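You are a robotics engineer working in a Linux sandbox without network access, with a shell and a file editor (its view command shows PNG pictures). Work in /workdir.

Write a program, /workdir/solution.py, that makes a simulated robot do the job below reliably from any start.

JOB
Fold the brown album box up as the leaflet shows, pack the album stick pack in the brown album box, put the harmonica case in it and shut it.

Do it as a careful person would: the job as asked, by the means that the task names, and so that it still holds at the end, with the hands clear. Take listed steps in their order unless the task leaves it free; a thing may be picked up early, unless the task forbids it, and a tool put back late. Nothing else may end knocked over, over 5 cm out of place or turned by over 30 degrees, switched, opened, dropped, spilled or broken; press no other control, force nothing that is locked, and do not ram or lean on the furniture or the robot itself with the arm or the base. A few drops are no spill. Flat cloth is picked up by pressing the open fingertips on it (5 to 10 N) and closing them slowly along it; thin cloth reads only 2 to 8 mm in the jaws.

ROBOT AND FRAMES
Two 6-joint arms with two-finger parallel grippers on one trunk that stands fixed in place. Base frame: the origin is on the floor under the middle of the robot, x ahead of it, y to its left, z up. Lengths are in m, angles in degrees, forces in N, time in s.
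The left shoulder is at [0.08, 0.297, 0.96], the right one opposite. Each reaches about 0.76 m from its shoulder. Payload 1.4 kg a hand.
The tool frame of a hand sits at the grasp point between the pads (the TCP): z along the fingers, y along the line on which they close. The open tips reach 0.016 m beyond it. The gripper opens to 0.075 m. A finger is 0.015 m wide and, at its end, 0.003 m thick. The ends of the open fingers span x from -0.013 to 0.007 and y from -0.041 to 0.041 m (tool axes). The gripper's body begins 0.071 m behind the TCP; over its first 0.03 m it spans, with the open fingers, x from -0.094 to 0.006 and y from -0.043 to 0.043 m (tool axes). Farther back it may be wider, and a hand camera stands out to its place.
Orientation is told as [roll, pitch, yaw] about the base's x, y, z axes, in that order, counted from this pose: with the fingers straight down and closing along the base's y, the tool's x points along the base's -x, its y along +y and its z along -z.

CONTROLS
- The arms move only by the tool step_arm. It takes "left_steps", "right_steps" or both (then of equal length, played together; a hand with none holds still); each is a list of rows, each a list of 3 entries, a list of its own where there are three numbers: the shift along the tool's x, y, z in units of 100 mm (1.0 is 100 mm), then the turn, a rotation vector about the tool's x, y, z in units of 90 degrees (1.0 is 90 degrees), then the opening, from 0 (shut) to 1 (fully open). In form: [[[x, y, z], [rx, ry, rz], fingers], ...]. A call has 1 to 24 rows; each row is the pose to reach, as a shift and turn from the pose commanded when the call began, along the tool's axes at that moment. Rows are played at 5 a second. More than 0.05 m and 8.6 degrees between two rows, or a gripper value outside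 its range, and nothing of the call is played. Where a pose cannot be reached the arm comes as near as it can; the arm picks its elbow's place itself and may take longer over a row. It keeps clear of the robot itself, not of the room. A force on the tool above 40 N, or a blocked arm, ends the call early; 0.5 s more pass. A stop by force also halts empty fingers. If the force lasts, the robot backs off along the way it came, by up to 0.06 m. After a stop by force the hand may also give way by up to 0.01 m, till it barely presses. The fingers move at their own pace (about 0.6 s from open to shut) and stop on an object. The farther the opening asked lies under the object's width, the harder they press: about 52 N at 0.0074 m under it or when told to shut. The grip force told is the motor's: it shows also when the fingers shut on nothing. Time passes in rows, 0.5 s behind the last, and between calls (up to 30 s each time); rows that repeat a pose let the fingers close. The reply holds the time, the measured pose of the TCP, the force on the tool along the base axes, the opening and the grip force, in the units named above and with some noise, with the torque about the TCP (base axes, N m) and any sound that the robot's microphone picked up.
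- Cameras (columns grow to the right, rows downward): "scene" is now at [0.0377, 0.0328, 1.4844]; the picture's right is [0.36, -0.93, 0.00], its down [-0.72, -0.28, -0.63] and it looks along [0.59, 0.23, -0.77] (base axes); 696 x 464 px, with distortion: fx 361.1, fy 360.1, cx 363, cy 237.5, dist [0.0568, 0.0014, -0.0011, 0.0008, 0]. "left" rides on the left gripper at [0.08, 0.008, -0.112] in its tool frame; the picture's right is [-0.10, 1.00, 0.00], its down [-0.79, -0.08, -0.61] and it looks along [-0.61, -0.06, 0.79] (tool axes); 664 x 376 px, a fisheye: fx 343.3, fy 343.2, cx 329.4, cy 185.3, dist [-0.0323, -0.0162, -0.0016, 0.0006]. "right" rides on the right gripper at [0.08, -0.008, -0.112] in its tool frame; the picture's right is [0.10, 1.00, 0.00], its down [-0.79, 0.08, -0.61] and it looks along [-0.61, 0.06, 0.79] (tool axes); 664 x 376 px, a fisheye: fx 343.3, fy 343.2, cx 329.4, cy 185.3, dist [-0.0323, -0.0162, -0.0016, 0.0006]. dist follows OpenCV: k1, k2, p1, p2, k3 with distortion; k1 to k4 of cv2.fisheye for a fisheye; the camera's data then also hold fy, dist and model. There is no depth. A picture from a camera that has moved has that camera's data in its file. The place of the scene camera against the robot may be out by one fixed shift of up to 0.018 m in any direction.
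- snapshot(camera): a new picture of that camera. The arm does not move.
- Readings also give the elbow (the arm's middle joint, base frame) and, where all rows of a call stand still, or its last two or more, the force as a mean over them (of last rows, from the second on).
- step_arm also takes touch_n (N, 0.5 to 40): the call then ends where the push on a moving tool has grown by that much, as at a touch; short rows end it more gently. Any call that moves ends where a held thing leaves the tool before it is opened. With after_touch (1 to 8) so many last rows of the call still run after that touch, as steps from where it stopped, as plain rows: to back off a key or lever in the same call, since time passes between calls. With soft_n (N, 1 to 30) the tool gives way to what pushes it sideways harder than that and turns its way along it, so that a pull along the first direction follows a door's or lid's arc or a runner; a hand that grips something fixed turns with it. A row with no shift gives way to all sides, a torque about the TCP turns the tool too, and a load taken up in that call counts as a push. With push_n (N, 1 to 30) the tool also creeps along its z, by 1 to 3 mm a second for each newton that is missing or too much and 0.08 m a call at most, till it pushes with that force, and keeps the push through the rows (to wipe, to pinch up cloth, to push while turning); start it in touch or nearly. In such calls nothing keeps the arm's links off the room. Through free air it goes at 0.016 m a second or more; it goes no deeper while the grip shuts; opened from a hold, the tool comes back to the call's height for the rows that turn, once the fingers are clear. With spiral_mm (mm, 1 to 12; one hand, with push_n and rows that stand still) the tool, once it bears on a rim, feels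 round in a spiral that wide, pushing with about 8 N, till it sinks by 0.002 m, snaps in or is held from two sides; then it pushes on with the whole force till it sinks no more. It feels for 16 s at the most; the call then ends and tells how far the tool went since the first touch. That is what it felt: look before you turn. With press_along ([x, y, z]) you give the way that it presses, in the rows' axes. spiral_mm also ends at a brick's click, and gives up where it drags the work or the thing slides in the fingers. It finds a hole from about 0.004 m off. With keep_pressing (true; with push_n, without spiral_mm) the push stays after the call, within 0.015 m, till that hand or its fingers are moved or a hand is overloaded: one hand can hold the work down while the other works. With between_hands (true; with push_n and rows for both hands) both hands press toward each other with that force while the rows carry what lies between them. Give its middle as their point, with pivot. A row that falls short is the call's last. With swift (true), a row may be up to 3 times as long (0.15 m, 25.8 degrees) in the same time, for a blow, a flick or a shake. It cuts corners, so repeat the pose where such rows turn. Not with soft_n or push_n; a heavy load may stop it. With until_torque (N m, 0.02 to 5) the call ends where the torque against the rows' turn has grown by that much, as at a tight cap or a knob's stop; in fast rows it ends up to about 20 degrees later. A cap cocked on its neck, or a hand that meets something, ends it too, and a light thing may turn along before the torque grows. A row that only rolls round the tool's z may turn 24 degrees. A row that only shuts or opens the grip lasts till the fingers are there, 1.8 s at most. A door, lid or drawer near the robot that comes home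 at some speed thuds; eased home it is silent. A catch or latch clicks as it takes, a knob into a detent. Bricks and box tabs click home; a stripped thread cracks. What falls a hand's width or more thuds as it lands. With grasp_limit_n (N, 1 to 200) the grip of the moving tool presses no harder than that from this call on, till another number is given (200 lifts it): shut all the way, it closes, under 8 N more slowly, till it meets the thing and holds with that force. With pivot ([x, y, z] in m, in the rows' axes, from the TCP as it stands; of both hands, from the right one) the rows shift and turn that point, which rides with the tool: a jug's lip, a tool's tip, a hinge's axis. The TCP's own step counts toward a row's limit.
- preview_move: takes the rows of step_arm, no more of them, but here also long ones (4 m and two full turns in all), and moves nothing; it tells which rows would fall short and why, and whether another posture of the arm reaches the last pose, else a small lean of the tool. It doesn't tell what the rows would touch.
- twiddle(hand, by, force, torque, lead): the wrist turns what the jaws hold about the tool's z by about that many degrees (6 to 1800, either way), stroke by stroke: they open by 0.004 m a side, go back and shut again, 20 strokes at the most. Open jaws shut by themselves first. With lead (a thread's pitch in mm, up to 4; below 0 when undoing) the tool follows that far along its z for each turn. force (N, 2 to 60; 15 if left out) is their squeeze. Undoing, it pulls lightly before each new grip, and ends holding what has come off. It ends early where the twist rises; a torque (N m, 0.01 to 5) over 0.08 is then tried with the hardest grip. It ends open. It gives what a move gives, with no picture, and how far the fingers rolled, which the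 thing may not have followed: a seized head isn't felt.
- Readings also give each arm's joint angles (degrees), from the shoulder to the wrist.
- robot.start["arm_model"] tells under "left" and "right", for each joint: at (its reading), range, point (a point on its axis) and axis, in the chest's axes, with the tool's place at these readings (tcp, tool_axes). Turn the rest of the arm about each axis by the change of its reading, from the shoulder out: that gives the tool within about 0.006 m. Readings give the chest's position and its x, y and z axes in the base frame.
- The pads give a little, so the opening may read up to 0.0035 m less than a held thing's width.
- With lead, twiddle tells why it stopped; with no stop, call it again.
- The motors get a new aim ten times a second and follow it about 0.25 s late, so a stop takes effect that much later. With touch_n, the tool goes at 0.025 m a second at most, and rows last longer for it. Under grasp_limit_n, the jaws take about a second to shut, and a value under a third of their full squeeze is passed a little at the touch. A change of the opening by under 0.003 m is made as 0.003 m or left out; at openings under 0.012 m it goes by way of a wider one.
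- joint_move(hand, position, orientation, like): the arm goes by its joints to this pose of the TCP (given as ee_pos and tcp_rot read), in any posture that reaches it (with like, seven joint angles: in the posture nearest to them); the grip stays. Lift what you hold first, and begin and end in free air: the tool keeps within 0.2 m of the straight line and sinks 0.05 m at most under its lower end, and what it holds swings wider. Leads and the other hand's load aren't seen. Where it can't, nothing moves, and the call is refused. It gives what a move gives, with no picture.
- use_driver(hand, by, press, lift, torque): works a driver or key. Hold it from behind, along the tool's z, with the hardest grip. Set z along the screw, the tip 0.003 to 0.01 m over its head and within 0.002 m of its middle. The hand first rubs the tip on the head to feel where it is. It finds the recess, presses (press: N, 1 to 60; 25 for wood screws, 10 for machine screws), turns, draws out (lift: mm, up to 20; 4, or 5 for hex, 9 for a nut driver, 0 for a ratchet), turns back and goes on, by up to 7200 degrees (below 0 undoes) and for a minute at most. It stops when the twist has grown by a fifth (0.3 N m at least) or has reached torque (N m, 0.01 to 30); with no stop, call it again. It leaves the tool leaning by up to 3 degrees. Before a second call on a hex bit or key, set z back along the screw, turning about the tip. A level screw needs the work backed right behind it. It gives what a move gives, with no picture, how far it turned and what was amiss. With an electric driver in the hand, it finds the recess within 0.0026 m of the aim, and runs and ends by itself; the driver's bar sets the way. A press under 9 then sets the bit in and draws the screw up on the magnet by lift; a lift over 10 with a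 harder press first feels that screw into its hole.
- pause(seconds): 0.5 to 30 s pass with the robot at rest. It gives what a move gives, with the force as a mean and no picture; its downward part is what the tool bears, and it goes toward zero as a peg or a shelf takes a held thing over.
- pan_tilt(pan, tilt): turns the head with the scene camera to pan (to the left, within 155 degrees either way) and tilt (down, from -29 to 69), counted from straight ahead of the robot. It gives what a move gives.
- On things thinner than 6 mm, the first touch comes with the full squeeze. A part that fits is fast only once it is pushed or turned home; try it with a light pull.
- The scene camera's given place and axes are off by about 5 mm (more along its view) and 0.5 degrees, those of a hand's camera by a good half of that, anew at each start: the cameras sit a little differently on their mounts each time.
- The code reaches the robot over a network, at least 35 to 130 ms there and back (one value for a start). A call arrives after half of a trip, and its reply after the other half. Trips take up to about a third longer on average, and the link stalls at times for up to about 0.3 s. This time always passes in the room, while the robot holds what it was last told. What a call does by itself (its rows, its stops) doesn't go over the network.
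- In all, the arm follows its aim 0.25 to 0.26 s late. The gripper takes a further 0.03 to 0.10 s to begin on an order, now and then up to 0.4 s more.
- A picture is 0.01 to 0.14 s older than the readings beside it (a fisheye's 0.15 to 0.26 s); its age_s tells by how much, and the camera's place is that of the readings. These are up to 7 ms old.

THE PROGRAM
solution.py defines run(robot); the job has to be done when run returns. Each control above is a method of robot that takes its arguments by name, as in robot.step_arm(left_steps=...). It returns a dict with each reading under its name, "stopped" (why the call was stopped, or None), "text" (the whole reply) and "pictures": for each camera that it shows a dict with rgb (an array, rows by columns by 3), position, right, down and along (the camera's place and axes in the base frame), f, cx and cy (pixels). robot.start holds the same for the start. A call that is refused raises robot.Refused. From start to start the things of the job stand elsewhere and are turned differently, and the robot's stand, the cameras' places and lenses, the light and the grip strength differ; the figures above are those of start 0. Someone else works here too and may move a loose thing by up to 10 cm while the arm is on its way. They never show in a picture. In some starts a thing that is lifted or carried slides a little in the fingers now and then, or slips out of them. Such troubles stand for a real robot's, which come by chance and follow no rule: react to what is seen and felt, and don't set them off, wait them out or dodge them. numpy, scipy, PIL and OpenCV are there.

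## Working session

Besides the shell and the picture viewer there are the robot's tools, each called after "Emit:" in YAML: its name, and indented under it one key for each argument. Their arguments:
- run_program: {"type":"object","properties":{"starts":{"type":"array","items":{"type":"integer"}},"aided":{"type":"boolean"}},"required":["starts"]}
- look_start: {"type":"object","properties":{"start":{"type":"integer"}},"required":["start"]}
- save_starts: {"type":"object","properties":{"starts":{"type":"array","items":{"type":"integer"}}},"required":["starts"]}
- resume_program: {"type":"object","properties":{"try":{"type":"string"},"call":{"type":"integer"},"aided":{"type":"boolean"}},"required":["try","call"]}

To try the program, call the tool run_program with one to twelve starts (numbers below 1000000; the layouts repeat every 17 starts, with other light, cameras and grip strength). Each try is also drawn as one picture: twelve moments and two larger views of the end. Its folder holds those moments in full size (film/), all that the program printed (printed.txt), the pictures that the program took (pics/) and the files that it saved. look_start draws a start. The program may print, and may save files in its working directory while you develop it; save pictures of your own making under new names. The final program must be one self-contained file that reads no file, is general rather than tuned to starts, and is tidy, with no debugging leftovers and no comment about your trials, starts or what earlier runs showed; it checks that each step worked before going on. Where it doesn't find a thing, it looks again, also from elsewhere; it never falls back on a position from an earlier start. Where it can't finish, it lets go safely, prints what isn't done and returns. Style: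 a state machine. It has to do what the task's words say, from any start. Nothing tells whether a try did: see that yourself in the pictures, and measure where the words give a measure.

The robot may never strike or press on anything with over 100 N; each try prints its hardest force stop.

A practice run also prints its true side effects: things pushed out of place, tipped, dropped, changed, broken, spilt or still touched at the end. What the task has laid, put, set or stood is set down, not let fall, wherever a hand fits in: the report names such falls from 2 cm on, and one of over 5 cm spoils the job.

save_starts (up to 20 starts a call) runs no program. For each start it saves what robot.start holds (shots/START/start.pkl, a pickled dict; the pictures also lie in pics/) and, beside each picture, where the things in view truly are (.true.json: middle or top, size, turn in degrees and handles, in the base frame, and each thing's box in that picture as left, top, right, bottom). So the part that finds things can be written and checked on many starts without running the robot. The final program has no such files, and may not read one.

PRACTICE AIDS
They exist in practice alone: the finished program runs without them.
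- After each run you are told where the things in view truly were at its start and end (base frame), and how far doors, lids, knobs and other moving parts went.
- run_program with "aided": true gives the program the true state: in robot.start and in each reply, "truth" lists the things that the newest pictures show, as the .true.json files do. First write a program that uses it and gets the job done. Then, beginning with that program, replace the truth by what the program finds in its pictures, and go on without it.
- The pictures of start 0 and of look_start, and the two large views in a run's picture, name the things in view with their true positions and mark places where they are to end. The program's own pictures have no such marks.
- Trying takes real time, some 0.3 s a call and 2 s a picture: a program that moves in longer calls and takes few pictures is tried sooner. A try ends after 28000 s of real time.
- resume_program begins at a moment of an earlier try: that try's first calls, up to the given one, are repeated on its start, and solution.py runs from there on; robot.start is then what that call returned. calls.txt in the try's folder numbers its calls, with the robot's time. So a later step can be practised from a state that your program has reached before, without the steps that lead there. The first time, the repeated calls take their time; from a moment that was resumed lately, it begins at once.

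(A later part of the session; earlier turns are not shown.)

View /tmp/m.png

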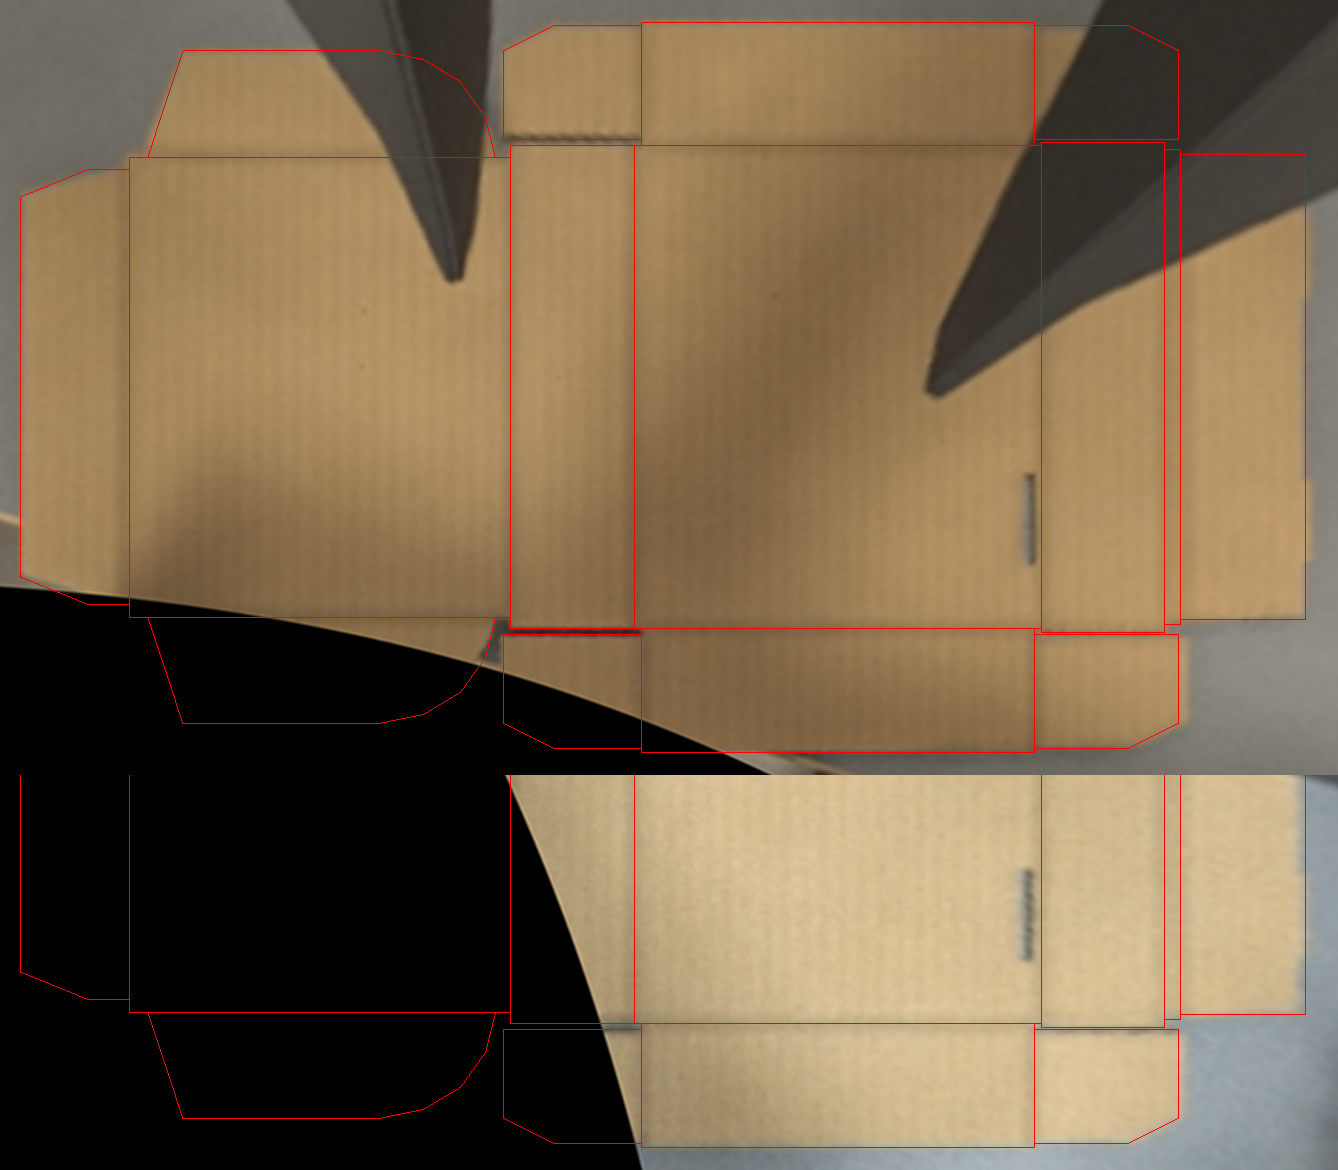

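```bash
cd /workdir/dev; cat > e2.py <<'E'
HANDPTS=np.array([(0,s*.04,.016) for s in(-1,1)]+[(x,s*.055,z) for x in(-.094,.006) for s in(-1,1) for z in(-.06,-.13)]+[(.11,y,z) for y in(-.03,.03) for z in(-.09,-.14)])
def clear(h,p,R,leaf):
    W=HANDPTS@R.T+p; d=[(W[:,2]-ZT).min()]
    d.append(np.maximum(W[:,0]-0.175,W[:,2]-0.90).min())
    if leaf is not None:
        L=(W-leaf['centre'])@Rz(leaf['yaw']); n=unit([0,-0.265,0.193]); d.append(np.maximum(L@n,abs(L[:,0])-0.21).min())
    return min(d)
def run(robot):
    g=Rig2(robot); T=things(robot.start['truth']); B=Frame(T['box']['centre'],T['box']['yaw'])
    for h in BASE: g.jm(h,g.tip(h)+[0,0,0.005],g.meas(h)[1])
    leaf=T.get('album box leaflet') or (dict(centre=[0.70+0.0965-0.02,0.3,0.873],yaw=-90) if T['box']['yaw']<20 else None); P(leaf)
    card=Card(make_panels(),10); F=card.frames([*B.c[:2],B.yaw],{}); rng=np.random.default_rng(int(B.yaw+100))
    for h,N in (('left',22),('right',8)):
        cam0=robot.start['pictures'][h]; p0=np.array(robot.start[h+'_ee_pos']); Rr=rpy2R(robot.start[h+'_tcp_rot']); mask=hand_mask(cam0,p0,Rr,0.075); L=[]
        while len(L)<N:
            t=B(rng.uniform(-140,80),rng.uniform(-190,260),rng.uniform(50,170)); v=t-BASE[h]; az=np.degrees(np.arctan2(v[1],v[0]))
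            R=Rz(az)@Rx(rng.uniform(-25,25))@Ry(-rng.uniform(-10,35))@Rz(rng.uniform(-105,105))@R0; p=t-R@TIP
            if margin(h,p,R)<6 or clear(h,p,R,leaf)<0.035 or (h=='left' and t[1]<-0.02): continue
            c=dict(cam0); A=R@Rr.T; c['position']=p+A@(np.array(cam0['position'])-p0)
            for k in('right','down','along'): c[k]=A@cam0[k]
            sel,uv,nr,bg=card.edges(F,c); ok=bg&~mask[uv[:,1].astype(int),uv[:,0].astype(int)]
            if ok.sum()>65: L.append((t,R,ik(h,p,R)[0]))
        q=g.q(h); home=(g.tip(h),g.meas(h)[1])
        while L:
            i=np.argmin([abs(l[2]-q).max() for l in L]); t,R,q=L.pop(i)
            g.go(v=0.2,w=42,**{h:[((t+g.tip(h))/2+[0,0,0.02],None),(t,R),(t,R),(t,R)]}) if False else g.jm(h,t,R)
            g.call('pause',seconds=0.5); g.rec(h); g.snap(h)
        g.jm(h,BASE[h]+[0.2,0.15*np.sign(BASE[h][1]),0.05],ori(35*np.sign(BASE[h][1]))); g.snap('scene'); P(state(g.truth))
E
cat > mk.sh <<'E'
#!/bin/bash
cd /workdir/dev; cat "$@" | grep -v '^from \(base0\|vis\|base1\) import' > ../solution.py; python3 -m py_compile ../solution.py; rm -rf ../__pycache__
E
chmod +x mk.sh; ./mk.sh base0.py vis.py base1.py e2.py
```

```text
(no output)
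```

Emit:
run_program:
  starts: [10,16,8,4]
  aided: true

```text
start 10: the program ran to its end; ended at 73 s after 96 calls; force stops 0; side effects: none; picture: runs/012_start10/film.png
truly, at the start (base frame, m): brown album box middle [0.396, 0.147, 0.741], turned 2.0 degrees; album stick pack middle [0.41, -0.117, 0.749], turned -62.0 degrees; brown album box inside top [0.396, 0.149, 0.743], turned 2.0 degrees; harmonica case middle [0.539, -0.065, 0.751], turned 98.0 degrees; brown album box back wall middle [0.393, 0.253, 0.741], turned to -0.0 degrees (shut 90.0, open 0.0); brown album box left side middle [0.275, 0.144, 0.741], turned to 0.0 degrees (shut 90.0, open 0.0); brown album box left back ear middle [0.272, 0.249, 0.741], turned to 0.0 degrees (shut 90.0, open 0.0); brown album box front wall middle [0.399, 0.041, 0.741], turned to -0.0 degrees (shut 90.0, open 0.0); brown album box lid middle [0.39, 0.354, 0.741], turned to 0.0 degrees (shut 90.0, open 0.0); brown album box left front ear middle [0.278, 0.036, 0.741], turned to -0.0 degrees (shut 90.0, open 0.0); brown album box left lid wing middle [0.279, 0.354, 0.741], turned to 0.0 degrees (shut 90.0, open 0.0); brown album box right side middle [0.517, 0.15, 0.741], turned to 0.0 degrees (shut 90.0, open 0.0); brown album box right back ear middle [0.514, 0.256, 0.741], turned to 0.0 degrees (shut 90.0, open 0.0); brown album box wall top middle [0.4, 0.013, 0.741], turned to -0.0 degrees (shut 90.0, open 0.0); brown album box inner wall middle [0.401, -0.015, 0.741], turned to 0.0 degrees (shut 90.0, open 0.0); brown album box right lid wing middle [0.501, 0.36, 0.741], turned to 0.0 degrees (shut 90.0, open 0.0)
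truly, at the end (base frame, m): brown album box middle [0.396, 0.147, 0.741], turned 2.0 degrees; album stick pack middle [0.41, -0.117, 0.749], turned -62.0 degrees; brown album box inside top [0.396, 0.149, 0.743], turned 2.0 degrees; harmonica case middle [0.539, -0.065, 0.751], turned 98.0 degrees; brown album box left lid wing middle [0.279, 0.354, 0.741], turned to 0.0 degrees (shut 90.0, open 0.0); brown album box lid flap middle [0.388, 0.451, 0.741], turned to 0.0 degrees (shut 90.0, open 0.0); brown album box lid middle [0.39, 0.354, 0.741], turned to 0.0 degrees (shut 90.0, open 0.0); brown album box left back ear middle [0.272, 0.249, 0.741], turned to 0.0 degrees (shut 90.0, open 0.0); brown album box back wall middle [0.393, 0.253, 0.741], turned to -0.0 degrees (shut 90.0, open 0.0); brown album box right lid wing middle [0.501, 0.36, 0.741], turned to 0.0 degrees (shut 90.0, open 0.0); brown album box left side middle [0.275, 0.144, 0.741], turned to 0.0 degrees (shut 90.0, open 0.0); brown album box right back ear middle [0.514, 0.256, 0.741], turned to 0.0 degrees (shut 90.0, open 0.0)
truly, parts that move: brown album box back wall turns from 90 (shut) to 0 (open) degrees: -0 at the start, -0 to -0 on the way, -0 at the end; brown album box left side turns from 90 (shut) to 0 (open) degrees: 0 at the start, 0 to 0 on the way, 0 at the end; brown album box left back ear turns from 90 (shut) to 0 (open) degrees: 0 at the start, 0 to 0 on the way, 0 at the end; brown album box front wall turns from 90 (shut) to 0 (open) degrees: -0 at the start, -0 to -0 on the way, -0 at the end; brown album box lid turns from 90 (shut) to 0 (open) degrees: 0 at the start, 0 to 0 on the way, 0 at the end; brown album box left front ear turns from 90 (shut) to 0 (open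) degrees: -0 at the start, -0 to -0 on the way, -0 at the end; brown album box left lid wing turns from 90 (shut) to 0 (open) degrees: 0 at the start, 0 to 0 on the way, 0 at the end; brown album box right side turns from 90 (shut) to 0 (open) degrees: 0 at the start, 0 to 0 on the way, 0 at the end

start 16: the program ran to its end; ended at 80 s after 96 calls; force stops 0; side effects: none; picture: runs/012_start16/film.png
truly, at the start (base frame, m): brown album box middle [0.441, 0.158, 0.741], turned 19.0 degrees; album stick pack middle [0.451, -0.157, 0.749], turned 108.0 degrees; brown album box inside top [0.44, 0.16, 0.743], turned 19.0 degrees; harmonica case middle [0.55, -0.161, 0.751], turned -55.0 degrees; brown album box lid flap middle [0.343, 0.446, 0.741], turned to 0.0 degrees (shut 90.0, open 0.0); brown album box left lid wing middle [0.268, 0.322, 0.741], turned to 0.0 degrees (shut 90.0, open 0.0); brown album box lid middle [0.374, 0.355, 0.741], turned to -0.0 degrees (shut 90.0, open 0.0); brown album box right lid wing middle [0.478, 0.393, 0.741], turned to 0.0 degrees (shut 90.0, open 0.0); brown album box left back ear middle [0.292, 0.22, 0.741], turned to 0.0 degrees (shut 90.0, open 0.0); brown album box back wall middle [0.407, 0.259, 0.741], turned to -0.0 degrees (shut 90.0, open 0.0); brown album box right back ear middle [0.521, 0.297, 0.741], turned to 0.0 degrees (shut 90.0, open 0.0); brown album box left side middle [0.326, 0.119, 0.741], turned to 0.0 degrees (shut 90.0, open 0.0)
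truly, at the end (base frame, m): brown album box middle [0.441, 0.158, 0.741], turned 19.0 degrees; album stick pack middle [0.451, -0.157, 0.749], turned 108.0 degrees; brown album box inside top [0.44, 0.16, 0.743], turned 19.0 degrees; harmonica case middle [0.55, -0.161, 0.751], turned -55.0 degrees; brown album box lid flap middle [0.343, 0.446, 0.741], turned to 0.0 degrees (shut 90.0, open 0.0); brown album box left lid wing middle [0.268, 0.322, 0.741], turned to 0.0 degrees (shut 90.0, open 0.0); brown album box lid middle [0.374, 0.355, 0.741], turned to -0.0 degrees (shut 90.0, open 0.0); brown album box right lid wing middle [0.478, 0.393, 0.741], turned to 0.0 degrees (shut 90.0, open 0.0); brown album box left back ear middle [0.292, 0.22, 0.741], turned to 0.0 degrees (shut 90.0, open 0.0); brown album box back wall middle [0.407, 0.259, 0.741], turned to -0.0 degrees (shut 90.0, open 0.0); brown album box right back ear middle [0.521, 0.297, 0.741], turned to 0.0 degrees (shut 90.0, open 0.0); brown album box left side middle [0.326, 0.119, 0.741], turned to 0.0 degrees (shut 90.0, open 0.0)
truly, parts that move: brown album box lid flap turns from 90 (shut) to 0 (open) degrees: 0 at the start, 0 to 0 on the way, 0 at the end; brown album box left lid wing turns from 90 (shut) to 0 (open) degrees: 0 at the start, 0 to 0 on the way, 0 at the end; brown album box lid turns from 90 (shut) to 0 (open) degrees: -0 at the start, -0 to -0 on the way, -0 at the end; brown album box right lid wing turns from 90 (shut) to 0 (open) degrees: 0 at the start, 0 to 0 on the way, 0 at the end; brown album box left back ear turns from 90 (shut) to 0 (open) degrees: 0 at the start, 0 to 0 on the way, 0 at the end; brown album box back wall turns from 90 (shut) to 0 (open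) degrees: -0 at the start, -0 to -0 on the way, -0 at the end; brown album box right back ear turns from 90 (shut) to 0 (open) degrees: 0 at the start, 0 to 0 on the way, 0 at the end; brown album box left side turns from 90 (shut) to 0 (open) degrees: 0 at the start, 0 to 0 on the way, 0 at the end

start 8: the program crashed; ended at 7 s after 9 calls; force stops 0; side effects: none; picture: runs/012_start8/film.png
truly, at the start (base frame, m): brown album box middle [0.33, 0.163, 0.741], turned 22.0 degrees; album stick pack middle [0.495, -0.068, 0.749], turned -80.0 degrees; brown album box inside top [0.329, 0.164, 0.743], turned 22.0 degrees; harmonica case middle [0.593, 0.068, 0.751], turned -25.0 degrees; brown album box back wall middle [0.291, 0.262, 0.741], turned to -0.0 degrees (shut 90.0, open 0.0); brown album box right back ear middle [0.403, 0.305, 0.741], turned to 0.0 degrees (shut 90.0, open 0.0); brown album box lid middle [0.253, 0.355, 0.741], turned to 0.0 degrees (shut 90.0, open 0.0); brown album box left back ear middle [0.178, 0.217, 0.741], turned to 0.0 degrees (shut 90.0, open 0.0); brown album box right side middle [0.442, 0.207, 0.741], turned to 0.0 degrees (shut 90.0, open 0.0); brown album box right lid wing middle [0.355, 0.399, 0.741], turned to 0.0 degrees (shut 90.0, open 0.0); brown album box left side middle [0.217, 0.118, 0.741], turned to 0.0 degrees (shut 90.0, open 0.0); brown album box left lid wing middle [0.149, 0.318, 0.741], turned to 0.0 degrees (shut 90.0, open 0.0); brown album box front wall middle [0.369, 0.064, 0.741], turned to -0.0 degrees (shut 90.0, open 0.0); album box leaflet middle [0.53, 0.424, 0.873], turned -45.0 degrees; brown album box lid flap middle [0.218, 0.445, 0.741], turned to 0.0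 degrees (shut 90.0, open 0.0); brown album box wall top middle [0.379, 0.038, 0.741], turned to -0.0 degrees (shut 90.0, open 0.0)
truly, at the end (base frame, m): brown album box middle [0.33, 0.163, 0.741], turned 22.0 degrees; album stick pack middle [0.495, -0.068, 0.749], turned -80.0 degrees; brown album box inside top [0.329, 0.164, 0.743], turned 22.0 degrees; harmonica case middle [0.593, 0.068, 0.751], turned -25.0 degrees; brown album box back wall middle [0.291, 0.262, 0.741], turned to -0.0 degrees (shut 90.0, open 0.0); brown album box left back ear middle [0.178, 0.217, 0.741], turned to 0.0 degrees (shut 90.0, open 0.0); brown album box lid middle [0.253, 0.355, 0.741], turned to 0.0 degrees (shut 90.0, open 0.0); brown album box left lid wing middle [0.149, 0.318, 0.741], turned to 0.0 degrees (shut 90.0, open 0.0); brown album box left side middle [0.217, 0.118, 0.741], turned to 0.0 degrees (shut 90.0, open 0.0); brown album box right back ear middle [0.403, 0.305, 0.741], turned to 0.0 degrees (shut 90.0, open 0.0); brown album box right lid wing middle [0.355, 0.399, 0.741], turned to 0.0 degrees (shut 90.0, open 0.0); brown album box lid flap middle [0.218, 0.445, 0.741], turned to 0.0 degrees (shut 90.0, open 0.0); brown album box right side middle [0.442, 0.207, 0.741], turned to 0.0 degrees (shut 90.0, open 0.0); brown album box front wall middle [0.369, 0.064, 0.741], turned to -0.0 degrees (shut 90.0, open 0.0); brown album box left front ear middle [0.256, 0.018, 0.741], turned to -0.0 degrees (shut 90.0, open 0.0); brown album box wall top middle [0.379, 0.038, 0.741], turned to -0.0 degrees (shut 90.0, open 0.0)
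truly, parts that move: brown album box back wall turns from 90 (shut) to 0 (open) degrees: -0 at the start, -0 to -0 on the way, -0 at the end; brown album box right back ear turns from 90 (shut) to 0 (open) degrees: 0 at the start, 0 to 0 on the way, 0 at the end; brown album box lid turns from 90 (shut) to 0 (open) degrees: 0 at the start, 0 to 0 on the way, 0 at the end; brown album box left back ear turns from 90 (shut) to 0 (open) degrees: 0 at the start, 0 to 0 on the way, 0 at the end; brown album box right side turns from 90 (shut) to 0 (open) degrees: 0 at the start, 0 to 0 on the way, 0 at the end; brown album box right lid wing turns from 90 (shut) to 0 (open) degrees: 0 at the start, 0 to 0 on the way, 0 at the end; brown album box left side turns from 90 (shut) to 0 (open) degrees: 0 at the start, 0 to 0 on the way, 0 at the end; brown album box left lid wing turns from 90 (shut) to 0 (open) degrees: 0 at the start, 0 to 0 on the way, 0 at the end
Traceback (most recent call last):
  File "solution.py", line 304, in run
    g.go(v=0.2,w=42,**{h:[((t+g.tip(h))/2+[0,0,0.02],None),(t,R),(t,R),(t,R)]}) if False else g.jm(h,t,R)
                                                                                              ~~~~^^^^^^^
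  File "solution.py", line 187, in jm
    s.call('joint_move',hand=h,position=p.tolist(),orientation=R2rpy(R).tolist()); s.cmd[h]=(p,R)
    ~~~~~~^^^^^^^^^^^^^^^^^^^^^^^^^^^^^^^^^^^^^^^^^^^^^^^^^^^^^^^^^^^^^^^^^^^^^^^
  File "solution.py", line 179, in call
    s.n+=1; s.r=getattr(s.robot,name)(**k); return s.r
                ~~~~~~~~~~~~~~~~~~~~~^^^^^
Refused: it found no way there; nothing moved

start 4: the program ran to its end; ended at 71 s after 96 calls; force stops 0; side effects: none; picture: runs/012_start4/film.png
truly, at the start (base frame, m): brown album box middle [0.345, 0.139, 0.741], turned 53.0 degrees; album stick pack middle [0.515, -0.06, 0.749], turned 87.0 degrees; brown album box inside top [0.344, 0.14, 0.743], turned 53.0 degrees; harmonica case middle [0.607, -0.002, 0.751], turned -37.0 degrees; brown album box back wall middle [0.261, 0.204, 0.741], turned to -0.0 degrees (shut 90.0, open 0.0); brown album box right back ear middle [0.334, 0.299, 0.741], turned to 0.0 degrees (shut 90.0, open 0.0); brown album box right side middle [0.419, 0.235, 0.741], turned to 0.0 degrees (shut 90.0, open 0.0); album box leaflet middle [0.495, 0.389, 0.873], turned -45.0 degrees; brown album box lid middle [0.18, 0.265, 0.741], turned to 0.0 degrees (shut 90.0, open 0.0); brown album box right lid wing middle [0.245, 0.355, 0.741], turned to 0.0 degrees (shut 90.0, open 0.0); brown album box front wall middle [0.429, 0.075, 0.741], turned to -0.0 degrees (shut 90.0, open 0.0); brown album box left back ear middle [0.187, 0.107, 0.741], turned to 0.0 degrees (shut 90.0, open 0.0); brown album box right front ear middle [0.504, 0.17, 0.741], turned to -0.0 degrees (shut 90.0, open 0.0); brown album box left side middle [0.271, 0.043, 0.741], turned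 to 0.0 degrees (shut 90.0, open 0.0); brown album box wall top middle [0.451, 0.058, 0.741], turned to -0.0 degrees (shut 90.0, open 0.0); brown album box left lid wing middle [0.11, 0.179, 0.741], turned to 0.0 degrees (shut 90.0, open 0.0)
truly, at the end (base frame, m): brown album box middle [0.345, 0.139, 0.741], turned 53.0 degrees; album stick pack middle [0.515, -0.06, 0.749], turned 87.0 degrees; brown album box inside top [0.344, 0.14, 0.743], turned 53.0 degrees; harmonica case middle [0.607, -0.002, 0.751], turned -37.0 degrees; brown album box right lid wing middle [0.245, 0.355, 0.741], turned to 0.0 degrees (shut 90.0, open 0.0); album box leaflet middle [0.495, 0.389, 0.873], turned -45.0 degrees; brown album box right back ear middle [0.334, 0.299, 0.741], turned to 0.0 degrees (shut 90.0, open 0.0); brown album box lid flap middle [0.104, 0.324, 0.741], turned to 0.0 degrees (shut 90.0, open 0.0); brown album box lid middle [0.18, 0.265, 0.741], turned to 0.0 degrees (shut 90.0, open 0.0); brown album box back wall middle [0.261, 0.204, 0.741], turned to -0.0 degrees (shut 90.0, open 0.0); brown album box right side middle [0.419, 0.235, 0.741], turned to 0.0 degrees (shut 90.0, open 0.0); brown album box left lid wing middle [0.11, 0.179, 0.741], turned to 0.0 degrees (shut 90.0, open 0.0)
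truly, parts that move: brown album box back wall turns from 90 (shut) to 0 (open) degrees: -0 at the start, -0 to -0 on the way, -0 at the end; brown album box right back ear turns from 90 (shut) to 0 (open) degrees: 0 at the start, 0 to 0 on the way, 0 at the end; brown album box right side turns from 90 (shut) to 0 (open) degrees: 0 at the start, 0 to 0 on the way, 0 at the end; brown album box lid turns from 90 (shut) to 0 (open) degrees: 0 at the start, 0 to 0 on the way, 0 at the end; brown album box right lid wing turns from 90 (shut) to 0 (open) degrees: 0 at the start, 0 to 0 on the way, 0 at the end; brown album box front wall turns from 90 (shut) to 0 (open) degrees: -0 at the start, -0 to -0 on the way, -0 at the end; brown album box left back ear turns from 90 (shut) to 0 (open) degrees: 0 at the start, 0 to 0 on the way, 0 at the end; brown album box right front ear turns from 90 (shut) to 0 (open) degrees: -0 at the start, -0 to -0 on the way, -0 at the end
```

```bash
cd /workdir/dev; cat > cal1.py <<'E'
from vis import *
from tools import loadpic,recs,qread,fk,jac
from lay import truth,truepose
import pickle,glob
np.set_printoptions(precision=1,suppress=True,linewidth=200)
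card=Card(make_panels(),4); out={}
for s in (10,16,4):
    run=f'/workdir/runs/012_start{s}'; R_=[r for r in recs(f'012_start{s}') if r['tag'] in('left','right')]; pose=truepose(truth(s))
    for h in ('left','right'):
        fs=sorted(glob.glob(f'{run}/pics/*_{h}.png'))[1:]; rs=[r for r in R_ if r['tag']==h]; L=[]
        for f,r in zip(fs,rs):
            cam=loadpic(f); p=np.array(r[h+'_ee_pos']); R=rpy2R(r[h+'_tcp_rot']); mask=hand_mask(cam,p,R,0.075)
            x,H,inf=fit_cam(card,cam,mask,pose,{},p); q=qread(r,h)
            if s==10: print(s,h[0],q.round(0),x[:3]*1000,np.degrees(x[3:]),inf['n'],inf['N'],round(inf['med'],2))
            cam['file']=f; cam.pop('rgb'); L.append(dict(q=q,p=p,R=R,x=x,H=H,inf=inf,cam=cam,pose=pose,rec=r))
        out[s,h]=L
pickle.dump(out,open('/tmp/cal.pkl','wb'))
E
python3 cal1.py
```

```text
10 l [-9. 28. 92. 66. 92. -5.] [0.9 1.1 6.4] [1.2 1.1 0.9] 215 288 0.29
10 l [ -1.  30.  83.  70. 101.  12.] [0.6 2.6 5. ] [0.7 1.  0.7] 204 258 0.43
10 l [ 11.  23.  95.  70. 112.  15.] [-0.7  1.3  5.4] [0.4 1.6 0.9] 211 279 0.3
10 l [  6.  20. 106.  54. 111.  10.] [-2.2  2.3  4.4] [0.4 1.8 1. ] 209 270 0.3
10 l [-10.   3. 128.  47. 104.  28.] [-1.   4.1 -0.1] [0.8 0.7 1.1] 184 298 0.25
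10 l [-12. -14. 135.  40. 102.  11.] [-1.3  7.3 -0.2] [0.7 1.2 0.9] 237 285 0.26
10 l [ -8.  23. 115.  28. 102.  40.] [-1.4  3.5  2.5] [0.6 1.2 0.8] 202 261 0.17
10 l [  0.  23. 110.  38.  98.  68.] [-0.5  1.3  3. ] [0.3 1.4 0.9] 171 295 0.16
10 l [ -0.  -3. 125.  41. 107.  91.] [-0.8  2.3  1. ] [0.2 1.6 1.2] 185 256 0.27
10 l [ 18.  24.  89.  73. 100.  46.] [2.4 1.3 5.6] [-0.3  1.3  0.6] 239 325 0.26
10 l [  5.  35.  78.  69. 107.  68.] [2.1 1.6 4. ] [0.4 1.4 0.7] 222 260 0.19
10 l [  2.  48.  69.  69. 100.  40.] [1.9 4.  4.2] [0.2 0.8 0.8] 196 261 0.19
10 l [ -4.  32.  89.  57. 101. -27.] [-0.3  2.2  2.4] [1.2 1.8 1.3] 194 242 0.29
10 l [ -4.  10. 117.  38.  90. -40.] [-2.4 -2.9  1.1] [0.9 1.7 1.4] 198 236 0.18
10 l [-22.   9. 120.  22.  83. -34.] [ 1.4  5.6 -2.3] [1.  2.  1.1] 188 191 0.16
10 l [-17.   1. 146.   0.  68. -58.] [-4.9  0.3 -2.2] [0.6 1.1 0.9] 196 236 0.15
10 l [-16.  -2. 134.  26.  79. -78.] [-5.8  0.1 -1.4] [0.9 1.  0.8] 193 240 0.19
10 l [-46.  -8. 134.  21.  80. -66.] [ 0.1  7.2 -5.8] [1.9 0.6 1.2] 211 273 0.18
10 l [-38.  27.  97.  46. 110. -63.] [-2.   9.5 -4.1] [ 2.1 -0.2  0.7] 195 297 0.28
10 l [-25.  32.  81.  63.  97. -56.] [0.7 3.8 0.9] [1.8 0.9 1.2] 222 296 0.18
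10 l [-24.  51.  64.  68.  92. -68.] [-2.3  6.   2. ] [ 1.3 -0.1  0.9] 193 283 0.27
10 l [-32.  37.  89.  51. 102. -85.] [ 0.1  6.5 -0.7] [1.9 0.7 1. ] 165 305 0.23
10 r [ 37.   8. 111.  39.  66. -43.] [-1.4 -3.2 -3.6] [-1.1  1.4 -0.4] 258 310 0.18
10 r [ 45.  21. 111.  32.  76. -32.] [-0.1 -5.  -4.1] [-1.2  1.2 -0.5] 264 370 0.25
10 r [ 40.  34.  93.  39.  73. -25.] [ 0.4 -4.1 -2.3] [-1.2  1.9 -0.7] 172 361 0.27
10 r [ 46.  39.  76.  66.  71. -52.] [ 0.1 -3.6 -2.7] [-1.6  0.8 -0.7] 207 317 0.22
10 r [ 46.  57.  56.  38.  68. -18.] [ 2.  -9.5 -7.3] [-1.2  1.6 -0.5] 214 242 0.14
10 r [39. 48. 60. 56. 68. -1.] [-1.1 -3.7 -5.6] [-0.9  1.  -0.5] 216 281 0.22
10 r [38. 58. 61. 33. 74. 30.] [ 1.8 -2.8 -7. ] [-0.6  1.7 -0.4] 186 211 0.16
10 r [ 38.  30. 109.  23.  80.  26.] [ 0.1 -1.9 -5.4] [-0.5  1.  -0.3] 246 344 0.19
```

```bash
cd /workdir/dev; cat > t.py <<'E'
from lay import *
from vis import Rz
np.set_printoptions(precision=2,suppress=True,linewidth=200)
D={}
for s in range(17):
    T=truth(s); p=truepose(T); R=Rz(p[2])[:2,:2]
    for k,t in T.items():
        for f in ('centre','pivot','top'):
            if f in t and ('now' in t or k in('box','inside')): D.setdefault((k,f),[]).append((np.array(t[f][:2])-p[:2])@R*1000)
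        if 'handles' in t: D.setdefault((k,'h'),[]).append((np.array(t['handles'][0][:2])-p[:2])@R*1000)
for k in sorted(D): print(k,np.mean(D[k],0),len(D[k]))
E
python3 t.py | paste - - | column -t -s$'\t'
```

```text
bash: column: command not found
```

```bash
cd /workdir/dev; python3 t.py | tr -d "'(,)" | paste - - -
```

```text
back wall centre [  0.16 106.34] 17	back wall pivot [ 0.14 81.75] 17	box centre [ 0.02 -0.01] 17
front wall centre [   0.   -106.17] 15	front wall pivot [ -0.07 -81.62] 15	inner wall centre [   0.03 -161.59] 4
inner wall h [  -0.06 -177.63] 4	inner wall pivot [   0.12 -137.06] 4	inside top [-0.02  1.75] 17
left back ear centre [-121.1   105.92] 17	left back ear h [-111.02  126.71] 17	left back ear pivot [-121.75   78.27] 17
left front ear centre [-121.21 -107.37] 11	left front ear h [-111.06 -130.11] 11	left front ear pivot [-121.62  -78.26] 11
left lid wing centre [-110.88  210.47] 15	left lid wing h [-124.99  221.74] 15	left lid wing pivot [-92.03 207.61] 15
left side centre [-121.16    0.09] 17	left side pivot [-96.68   0.02] 17	lid centre [ -0.06 207.41] 17
lid pivot [ -0.03 130.62] 17	lid flap centre [ -0.08 303.82] 12	lid flap h [ -0.06 316.64] 12
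lid flap pivot [ -0.05 283.66] 12	right back ear centre [120.8  105.76] 16	right back ear h [116.73 126.67] 16
right back ear pivot [121.78  78.24] 16	right front ear centre [ 121.07 -107.47] 5	right front ear h [ 116.49 -129.98] 5
right front ear pivot [121.75 -78.3 ] 5	right lid wing centre [110.8 210.4] 16	right lid wing h [124.98 221.8 ] 16
right lid wing pivot [ 91.99 207.44] 16	right side centre [121.12  -0.1 ] 15	right side pivot [96.63  0.02] 15
wall top centre [   0.11 -134.04] 14	wall top pivot [   0.03 -130.59] 14	
```

```bash
cd /workdir/dev; python3 - <<'E'
s=open('vis.py').read()
a=s.index('def make_panels'); b=s.index('class Card')
s=s[:a]+'''def make_panels():
    P={'base':(None,None,None,rect(96.6,-81.7,81.7))}
    P['front']=('base',(0,-81.7),(0,-1),rect(98,-130.6,-81.7))
    P['top']=('front',(0,-130.6),(0,-1),rect(95,-137.1,-130.6))
    P['inner']=('top',(0,-137.1),(0,-1),rect(93,-186.1,-137.1))
    P['back']=('base',(0,81.7),(0,1),rect(96.6,81.7,130.6))
    P['lid']=('back',(0,130.6),(0,1),rect(92,130.6,283.7))
    P['flap']=('lid',(0,283.7),(0,1),[(-87,283.7),(87,283.7),(87,300),(76,327),(-76,327),(-87,300)])
    for s,k in ((-1,'L'),(1,'R')):
        m=lambda pts:[(s*x,y) for x,y in pts]
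        P['tab'+k]=('inner',(0,-186.1),(0,-1),m([(37,-186.1),(72,-186.1),(72,-189),(37,-189)]))
        P['side'+k]=('base',(s*96.6,0),(s,0),m([(96.6,-78.3),(145.6,-78.3),(145.6,78.3),(96.6,78.3)]))
        P['fear'+k]=('side'+k,(0,-78.3),(0,-1),m([(99,-78.3),(144.5,-78.3),(144.5,-118),(134.5,-138),(99,-138)]))
        P['bear'+k]=('side'+k,(0,78.3),(0,1),m([(99,78.3),(144.5,78.3),(144.5,115),(134.5,135),(99,135)]))
        P['wing'+k]=('lid',(s*92,0),(s,0),m([(92,137),(108,141),(122,151),(131,166),(134.5,183),(134.5,262),(92,276)]))
    return P
'''+s[b:]
open('vis.py','w').write(s)
E
sed -i 's/if s==10: print/if 0: print/' cal1.py; python3 cal1.py
cat > geo.py <<'E'
from vis import *
import pickle
np.set_printoptions(precision=1,suppress=True,linewidth=200)
out=pickle.load(open('/tmp/cal.pkl','rb')); card=Card(make_panels(),4); D={}
for L in out.values():
    for d in L:
        inf=d['inf']; c=moved(d['cam'],d['x'],d['p']); F=card.frames(d['pose'],{}); sel=inf['sel']; W=card.world(F,sel)
        m=card.m[sel]@F[0][0].T; sc=((project(c,W+m*0.001)-project(c,W))*inf['nr']).sum(1)
        for i,r,k in zip(sel,inf['r'],sc):
            if k>0.5: D.setdefault((card.names[card.idx[i]].rstrip('LR'),round(card.m[i,0]*np.sign(card.pt[i,0]),2)+0,round(card.m[i,1],2)+0),[]).append((-r/k,card.pt[i,2],abs(card.pt[i,0]) if abs(card.m[i,1])>.7 else card.pt[i,1]))
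for k in sorted(D):
    a=np.array(D[k]); 
    if len(a)<30: continue
    qs=np.quantile(a[:,2],[0,.25,.5,.75,1])
    print(k,len(a),'top %.2f bottom %.2f'%tuple(np.median(a[a[:,1]==z,0]) if (a[:,1]==z).sum()>5 else 99 for z in(3,0)),' '.join('%.0f:%.1f'%((l+u)/2,np.median(a[(a[:,2]>=l)&(a[:,2]<=u),0])) for l,u in zip(qs,qs[1:])))
print(np.median([d['inf']['med'] for L in out.values() for d in L]))
E
python3 geo.py
```

```text
('back', np.float64(0.0), np.float64(1.0)) 31 top 1.10 bottom 1.20 95:1.1 95:1.2 95:1.2 95:1.2
('bear', np.float64(-1.0), np.float64(0.0)) 48 top -1.30 bottom -1.58 131:-1.4 133:-1.3 133:-1.3 133:-1.3
('bear', np.float64(0.0), np.float64(1.0)) 505 top -0.17 bottom -0.12 108:-0.1 117:-0.1 123:-0.1 130:-0.3
('bear', np.float64(0.89), np.float64(0.45)) 387 top -0.18 bottom -0.09 119:-0.2 123:-0.1 127:-0.1 131:-0.2
('bear', np.float64(1.0), np.float64(0.0)) 784 top -0.16 bottom -0.23 84:-0.3 93:-0.2 101:-0.1 109:-0.2
('fear', np.float64(0.0), np.float64(-1.0)) 584 top 0.89 bottom 1.18 103:1.0 110:1.2 119:1.1 128:0.8
('fear', np.float64(0.89), np.float64(-0.45)) 294 top -0.11 bottom -0.10 -134:-0.1 -130:-0.1 -126:-0.1 -122:-0.1
('fear', np.float64(1.0), np.float64(0.0)) 708 top -0.52 bottom -0.41 -111:-0.5 -103:-0.5 -94:-0.5 -85:-0.5
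('flap', np.float64(0.0), np.float64(1.0)) 390 top -0.09 bottom 99.00 10:-0.0 26:-0.1 44:-0.1 64:-0.2
('flap', np.float64(0.93), np.float64(0.38)) 245 top -0.85 bottom -1.34 304:-1.9 310:-1.2 317:-0.3 323:-0.0
('flap', np.float64(1.0), np.float64(0.0)) 176 top -0.47 bottom -1.40 288:0.5 292:-0.5 296:-1.4 298:-1.8
('front', np.float64(0.0), np.float64(-1.0)) 41 top 1.46 bottom 2.16 96:1.8 96:1.8 96:1.8 96:1.8
('inner', np.float64(0.0), np.float64(-1.0)) 939 top -0.08 bottom -0.09 8:-0.1 20:-0.1 51:-0.0 83:-0.3
('inner', np.float64(1.0), np.float64(0.0)) 1170 top -0.12 bottom -0.38 -178:-1.1 -166:-0.4 -153:0.2 -143:0.7
('lid', np.float64(0.0), np.float64(1.0)) 34 top 1.51 bottom 99.00 88:1.6 90:1.5 90:1.5 90:1.5
('lid', np.float64(1.0), np.float64(0.0)) 161 top 1.96 bottom 1.97 135:1.7 207:2.1 280:2.4 282:1.9
('side', np.float64(1.0), np.float64(0.0)) 3543 top 0.27 bottom 0.20 -56:0.2 -18:0.3 20:0.3 58:0.3
('tab', np.float64(0.0), np.float64(-1.0)) 558 top -0.12 bottom -0.06 41:-0.1 48:-0.0 57:-0.1 65:-0.3
('wing', np.float64(0.24), np.float64(-0.97)) 129 top 0.05 bottom 0.41 94:0.6 96:0.6 102:-0.1 106:-0.7
('wing', np.float64(0.31), np.float64(0.95)) 360 top 0.91 bottom 99.00 98:2.2 107:1.4 119:0.5 129:-0.1
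('wing', np.float64(0.58), np.float64(-0.81)) 277 top -2.60 bottom -3.23 112:-2.1 113:-2.4 115:-2.8 118:-3.5
('wing', np.float64(0.86), np.float64(-0.51)) 265 top -4.14 bottom -4.38 155:-4.3 158:-4.2 160:-4.1 162:-4.1
('wing', np.float64(0.98), np.float64(-0.2)) 295 top -2.17 bottom -2.49 170:-3.3 174:-2.3 179:-1.3 181:-0.6
('wing', np.float64(1.0), np.float64(0.0)) 1185 top -0.11 bottom -0.22 193:-0.2 212:-0.1 231:-0.1 250:-0.1
0.25478207209100157
```

```bash
cd /workdir/dev; python3 - <<'E'
s=open('vis.py').read()
s=s.replace("rect(98,-130.6,-81.7)","rect(98,-132,-81.7)").replace("rect(93,-186.1,-137.1))","[(-93.9,-137.1),(93.9,-137.1),(91.5,-186.1),(-91.5,-186.1)])").replace("rect(96.6,81.7,130.6)","rect(96.6,81.7,131.8)").replace("rect(92,130.6,283.7)","rect(93.8,130.6,285)")
s=s.replace("[(-87,283.7),(87,283.7),(87,300),(76,327),(-76,327),(-87,300)]","[(-88.7,283.7),(88.7,283.7),(76.5,327),(-76.5,327)]")
s=s.replace("(145.6,-78.3),(145.6,78.3)","(145.8,-78.3),(145.8,78.3)").replace("(144.5,-78.3),(144.5,-118),(134.5,-138),(99,-138)","(144.2,-78.3),(144.2,-118.5),(134,-139),(99,-139)").replace("(144.5,78.3),(144.5,115),(134.5,135),(99,135)","(144.3,78.3),(144.3,115),(134.4,135),(99,135)")
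s=s.replace("[(92,137),(108,141),(122,151),(131,166),(134.5,183),(134.5,262),(92,276)]","[(92,136.4),(102,139.6),(111.6,146.4),(122.9,160.6),(134.4,182),(134.4,261.7),(92,278.6)]")
open('vis.py','w').write(s)
E
python3 cal1.py; python3 geo.py | sed 's/np.float64//g' | grep -E "wing|flap|^0|fear|inner"
cat > cal2.py <<'E'
from vis import *
from tools import fk,jac
import pickle
np.set_printoptions(precision=2,suppress=True,linewidth=200)
out=pickle.load(open('/tmp/cal.pkl','rb'))
def skew(v): return np.array([[0,-v[2],v[1]],[v[2],0,-v[0]],[-v[1],v[0],0]])
def grav(h,q):
    p,R,O,A=fk(h,q); ms=[(2,(O[1]+O[2])/2,1.2),(3,(O[2]+O[3])/2,1.0),(4,O[4],0.45),(5,O[5]+A[5]*0.04,0.4),(6,p+R@[-0.04,0,-0.1],0.7)]
    return np.array([sum(m*A[j]@np.cross(c-O[j],[0,0,-9.81]) for n,c,m in ms if n>j) for j in range(6)])
def design(h,d,model):
    q=d['q']; J=jac(h,q); R=d['R']; c=np.array(d['cam']['position'])-d['p']; cols=[];sd=[]
    if 'o' in model: cols.append(J*np.pi/180); sd+=[3]*6
    if 'm' in model: cols.append(np.block([[R*1e-3,skew(c)@R*np.pi/180],[np.zeros((3,3)),R*np.pi/180]])); sd+=[3]*3+[.4]*3
    if 'g' in model: cols.append((J*grav(h,q))[:,1:4]*np.pi/180); sd+=[.3,.3,1]
    if 't' in model: cols.append(np.block([[R*1e-3,np.zeros((3,3))],[np.zeros((3,3)),R*np.pi/180]])); sd+=[10]*3+[4]*3
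    if 'b' in model: cols.append(np.block([[np.eye(3)*1e-3,-skew(d['p']-BASE[h])*np.pi/180],[np.zeros((3,3)),np.eye(3)*np.pi/180]])); sd+=[5]*3+[1]*3
    if 's' in model: cols.append(J*(q-[0,20,100,45,90,0])*np.pi/180/100); sd+=[2]*6
    return np.hstack(cols),np.array(sd)
if __name__=='__main__':
 for model in ('om','omg','omt','omgb','omgs','omgbs'):
  print(model)
  for (s,h),L in out.items():
    if h=='right': continue
    A=[];b=[]
    for d in L:
        D,sd=design(h,d,model); C=np.linalg.inv(d['H']+np.eye(6))*0.6**2+np.diag([.0003]*3+[.001]*3)**2; U=np.linalg.cholesky(np.linalg.inv(C)).T; A.append(U@D); b.append(U@d['x'])
    A=np.vstack(A); b=np.concatenate(b); th=np.linalg.solve(A.T@A+np.diag(1/sd**2),A.T@b); r=A@th-b
    E=np.array([design(h,d,model)[0]@th-d['x'] for d in L])
    print('  ',s,h,'chi %.2f'%np.sqrt((r**2).mean()),'rms',np.sqrt((E**2).mean(0))*[1e3,1e3,1e3,57,57,57],th if model in('om','omg','omgs') else '')
E
python3 cal2.py
```

```text
('fear', (0.0), (-1.0)) 587 top 0.32 bottom 0.27 103:0.3 110:0.4 119:0.3 127:0.2
('fear', (0.9), (-0.45)) 291 top 0.04 bottom 0.11 -135:0.0 -131:0.1 -127:0.1 -123:0.1
('fear', (1.0), (0.0)) 783 top -0.18 bottom -0.14 -112:-0.2 -102:-0.2 -92:-0.2 -84:-0.1
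('flap', (0.0), (1.0)) 391 top -0.16 bottom 99.00 10:-0.1 26:-0.1 44:-0.2 64:-0.2
('flap', (0.96), (0.27)) 446 top -0.01 bottom 0.00 290:0.1 299:-0.0 309:0.0 319:-0.1
('inner', (0.0), (-1.0)) 947 top -0.08 bottom -0.08 6:-0.1 20:-0.1 53:-0.0 83:-0.2
('inner', (1.0), (-0.05)) 1147 top -0.02 bottom -0.16 -178:-0.3 -166:-0.1 -153:0.0 -143:0.1
('wing', (0.3), (-0.95)) 50 top 0.24 bottom 0.37 94:0.2 94:0.2 96:0.2 99:0.4
('wing', (0.37), (0.93)) 324 top 0.29 bottom 99.00 100:0.3 109:0.4 119:0.3 129:0.2
('wing', (0.58), (-0.82)) 144 top 0.31 bottom 0.06 104:0.3 107:0.3 109:0.2 109:0.2
('wing', (0.78), (-0.62)) 347 top 0.03 bottom -0.32 148:-0.1 150:-0.0 154:0.1 157:-0.2
('wing', (0.88), (-0.47)) 464 top -0.22 bottom -0.50 164:-0.3 168:-0.2 173:-0.3 178:-0.4
('wing', (1.0), (0.0)) 1188 top -0.23 bottom -0.45 192:-0.3 211:-0.2 230:-0.2 249:-0.2
0.1513243078828106
om
   10 left chi 4.43 rms [1.55 1.75 2.17 0.29 0.26 0.17] [ 0.11  1.02 -0.7   1.19 -0.42 -0.53 -0.72  2.33 -4.93 -0.1  -0.33 -0.11]
   16 left chi 4.48 rms [1.91 2.47 2.36 0.27 0.33 0.21] [-0.89 -0.92  2.28 -3.86 -1.5   0.57  4.78  0.57 -8.11  0.08 -0.48  0.05]
   4 left chi 6.03 rms [5.12 3.1  3.04 0.57 0.81 0.28] [  0.25  -0.75   3.1   -5.32   0.76  -5.14  -0.44   1.78 -11.5    0.34  -0.33  -0.08]
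omg
   10 left chi 3.63 rms [1.26 1.67 1.45 0.27 0.31 0.18] [ 0.01  2.24 -1.98  1.19 -0.53 -0.62 -0.36  2.61 -5.57 -0.   -0.4  -0.12 -0.12  0.22 -0.11]
   16 left chi 3.64 rms [1.58 2.24 1.41 0.27 0.3  0.21] [-0.96 -2.6   2.88 -3.47 -1.58  0.51  4.3   0.68 -5.08  0.09 -0.43  0.03  0.16 -0.13  0.54]
   4 left chi 4.90 rms [3.95 3.13 2.02 0.4  0.68 0.26] [ -0.03  -2.8    4.17  -5.55   0.49  -5.46  -1.88   1.01 -11.86   0.28  -0.07  -0.11   0.21  -0.09   0.35]
omt
   10 left chi 4.43 rms [1.55 1.75 2.18 0.29 0.26 0.17] 
   16 left chi 4.48 rms [1.91 2.47 2.36 0.27 0.33 0.21] 
   4 left chi 6.03 rms [5.11 3.11 3.03 0.57 0.81 0.28] 
omgb
   10 left chi 1.83 rms [1.02 0.8  0.68 0.12 0.19 0.15] 
   16 left chi 1.99 rms [0.86 1.26 0.72 0.23 0.18 0.19] 
   4 left chi 1.85 rms [0.89 1.38 0.99 0.31 0.18 0.21] 
omgs
   10 left chi 2.90 rms [0.99 1.07 1.26 0.25 0.28 0.19] [-0.18 -0.62 -4.79  2.44 -0.46 -0.67  1.19  3.37 -3.02  0.04 -0.47 -0.15  0.26  0.63 -1.79 -1.53 -3.    1.22 -2.71 -1.21 -0.36]
   16 left chi 3.42 rms [1.33 2.05 1.37 0.23 0.31 0.25] [-0.87 -3.45  3.74 -3.35 -1.54  0.55  4.09  0.55 -3.15  0.1  -0.45  0.05  0.25 -0.36  1.65  0.55  0.05  1.12  2.51 -0.7   0.08]
   4 left chi 4.53 rms [3.49 2.93 1.61 0.35 0.68 0.35] [ 0.14 -4.34  7.38 -5.32  0.48 -5.31 -2.    0.93 -9.43  0.4   0.01 -0.15  0.37 -0.81  2.45  0.62 -2.39 -0.3   2.77 -0.87  0.15]
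omgbs
   10 left chi 1.63 rms [0.94 0.8  0.62 0.1  0.18 0.13] 
   16 left chi 1.74 rms [0.86 1.19 0.7  0.17 0.18 0.16] 
   4 left chi 1.70 rms [0.9  1.31 0.99 0.26 0.17 0.19] 
```

```bash
cd /workdir/dev; python3 - <<'E'
s=open('cal2.py').read()
s=s.replace("    if 's' in model","""    if 'B' in model: cols.append(np.vstack([np.eye(3)*1e-3,np.zeros((3,3))])); sd+=[20]*3
    if 'G' in model: cols.append((J*grav(h,q))[:,4:6]*np.pi/180); sd+=[1,2]
    if 'k' in model: cols.append((J*np.tanh(grav(h,q)/0.03))[:,[1,4,5]]*np.pi/180); sd+=[.5]*3
    if 'f' in model: cols.append(J*np.clip((ik(h,*map(np.array,d['rec']['cmd'][h]))[0]-ik(h,d['p'],d['R'])[0])/[0.3,0.85,0.6,0.7,0.25,0.3],-1,1)*np.pi/180); sd+=[.3]*6
    if 'l' in model:
        p_,R_,O,A=fk(h,q); cols.append(np.vstack([np.array([unit(O[i+1]-O[i]) for i in range(4)]).T*1e-3,np.zeros((3,4))])); sd+=[2]*4
    if 'S' in model: cols.append(np.hstack([J*np.sin(np.radians(q)),J*np.cos(np.radians(q))])*np.pi/180); sd+=[1]*12
    if 's' in model""")
s=s.replace("('om','omg','omt','omgb','omgs','omgbs')","('omB','omb','omBg','omBgG','omBgk','omBgf','omBgl','omBgS','omBgbfkl')").replace("th if model in('om','omg','omgs') else ''","th if model in('omB','omBg') else th[18:] if model in('omBgk','omBgf','omBgG') else ''")
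open('cal2.py','w').write(s)
E
python3 cal2.py
```

```text
omB
   10 left chi 2.64 rms [1.05 0.8  1.33 0.24 0.29 0.18] [-0.   -0.02  1.1   0.62 -0.55 -0.6   1.75  2.92 -7.28  0.01 -0.4  -0.16  9.17 -2.02 -0.5 ]
   16 left chi 2.35 rms [0.9  1.36 1.03 0.21 0.23 0.2 ] [ -0.27   0.25   0.13  -3.    -1.54   1.3    2.5    0.1   -4.53   0.08  -0.37  -0.1  -10.43  -3.49   0.77]
   4 left chi 2.63 rms [1.57 1.42 1.3  0.41 0.4  0.24] [  0.78   0.22   0.75  -4.54   0.56  -4.72  -2.84  -1.12  -3.27  -0.08   0.12  -0.13 -13.43   1.21   3.83]
omb
   10 left chi 1.91 rms [1.02 0.82 0.66 0.12 0.22 0.15] 
   16 left chi 2.11 rms [0.87 1.46 0.75 0.23 0.22 0.19] 
   4 left chi 1.87 rms [0.9  1.38 0.97 0.32 0.18 0.21] 
omBg
   10 left chi 2.54 rms [1.04 0.83 1.28 0.24 0.27 0.17] [-0.01 -0.43  0.63  0.74 -0.61 -0.59  2.04  3.08 -5.8   0.08 -0.38 -0.19  0.03  0.09  0.31  9.46 -2.07  0.1 ]
   16 left chi 2.17 rms [0.87 1.16 0.97 0.22 0.19 0.2 ] [-0.33 -0.41  0.11 -2.84 -1.57  1.2   2.62  0.25 -2.86  0.09 -0.37 -0.06  0.05  0.01  0.37 -9.73 -3.18  1.  ]
   4 left chi 2.43 rms [1.44 1.46 1.26 0.38 0.36 0.24] [  0.77  -0.96   1.2   -3.63   0.45  -4.77  -3.14  -1.18  -3.73  -0.     0.21  -0.09   0.09  -0.17   0.69 -12.88   0.63  -0.52]
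omBgG
   10 left chi 2.48 rms [1.03 0.81 1.27 0.22 0.27 0.15] [0.96 3.23]
   16 left chi 2.11 rms [0.91 1.13 0.97 0.18 0.18 0.2 ] [0.64 3.63]
   4 left chi 2.38 rms [1.42 1.44 1.26 0.39 0.35 0.22] [-0.27  6.94]
omBgk
   10 left chi 2.50 rms [1.02 0.84 1.27 0.23 0.27 0.15] [-0.01  0.08  0.39]
   16 left chi 2.11 rms [0.91 1.16 0.98 0.18 0.19 0.2 ] [-0.01  0.06  0.26]
   4 left chi 2.34 rms [1.5  1.51 1.26 0.41 0.37 0.19] [-0.03 -0.03  0.77]
omBgf
   10 left chi 2.26 rms [1.   0.6  1.24 0.23 0.22 0.16] [-0.16 -0.06 -0.05 -0.14 -0.06 -0.02]
   16 left chi 1.81 rms [0.88 0.88 0.97 0.18 0.2  0.19] [-0.19 -0.03 -0.03 -0.03 -0.09 -0.03]
   4 left chi 2.14 rms [1.57 1.33 1.24 0.38 0.38 0.21] [-0.24  0.03 -0.02 -0.04 -0.09 -0.03]
omBgl
   10 left chi 2.37 rms [0.98 0.84 1.15 0.23 0.28 0.17] 
   16 left chi 2.10 rms [0.88 1.2  0.91 0.22 0.2  0.2 ] 
   4 left chi 2.36 rms [1.38 1.51 1.27 0.39 0.35 0.23] 
omBgS
   10 left chi 2.23 rms [0.94 0.81 1.05 0.22 0.26 0.15] 
   16 left chi 1.92 rms [0.89 1.08 0.89 0.17 0.19 0.17] 
   4 left chi 2.30 rms [1.32 1.43 1.28 0.4  0.33 0.21] 
omBgbfkl
   10 left chi 1.24 rms [0.84 0.52 0.59 0.1  0.14 0.11] 
   16 left chi 1.48 rms [0.8  0.93 0.69 0.14 0.18 0.17] 
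   4 left chi 1.38 rms [0.97 1.05 0.94 0.29 0.18 0.16] 
```

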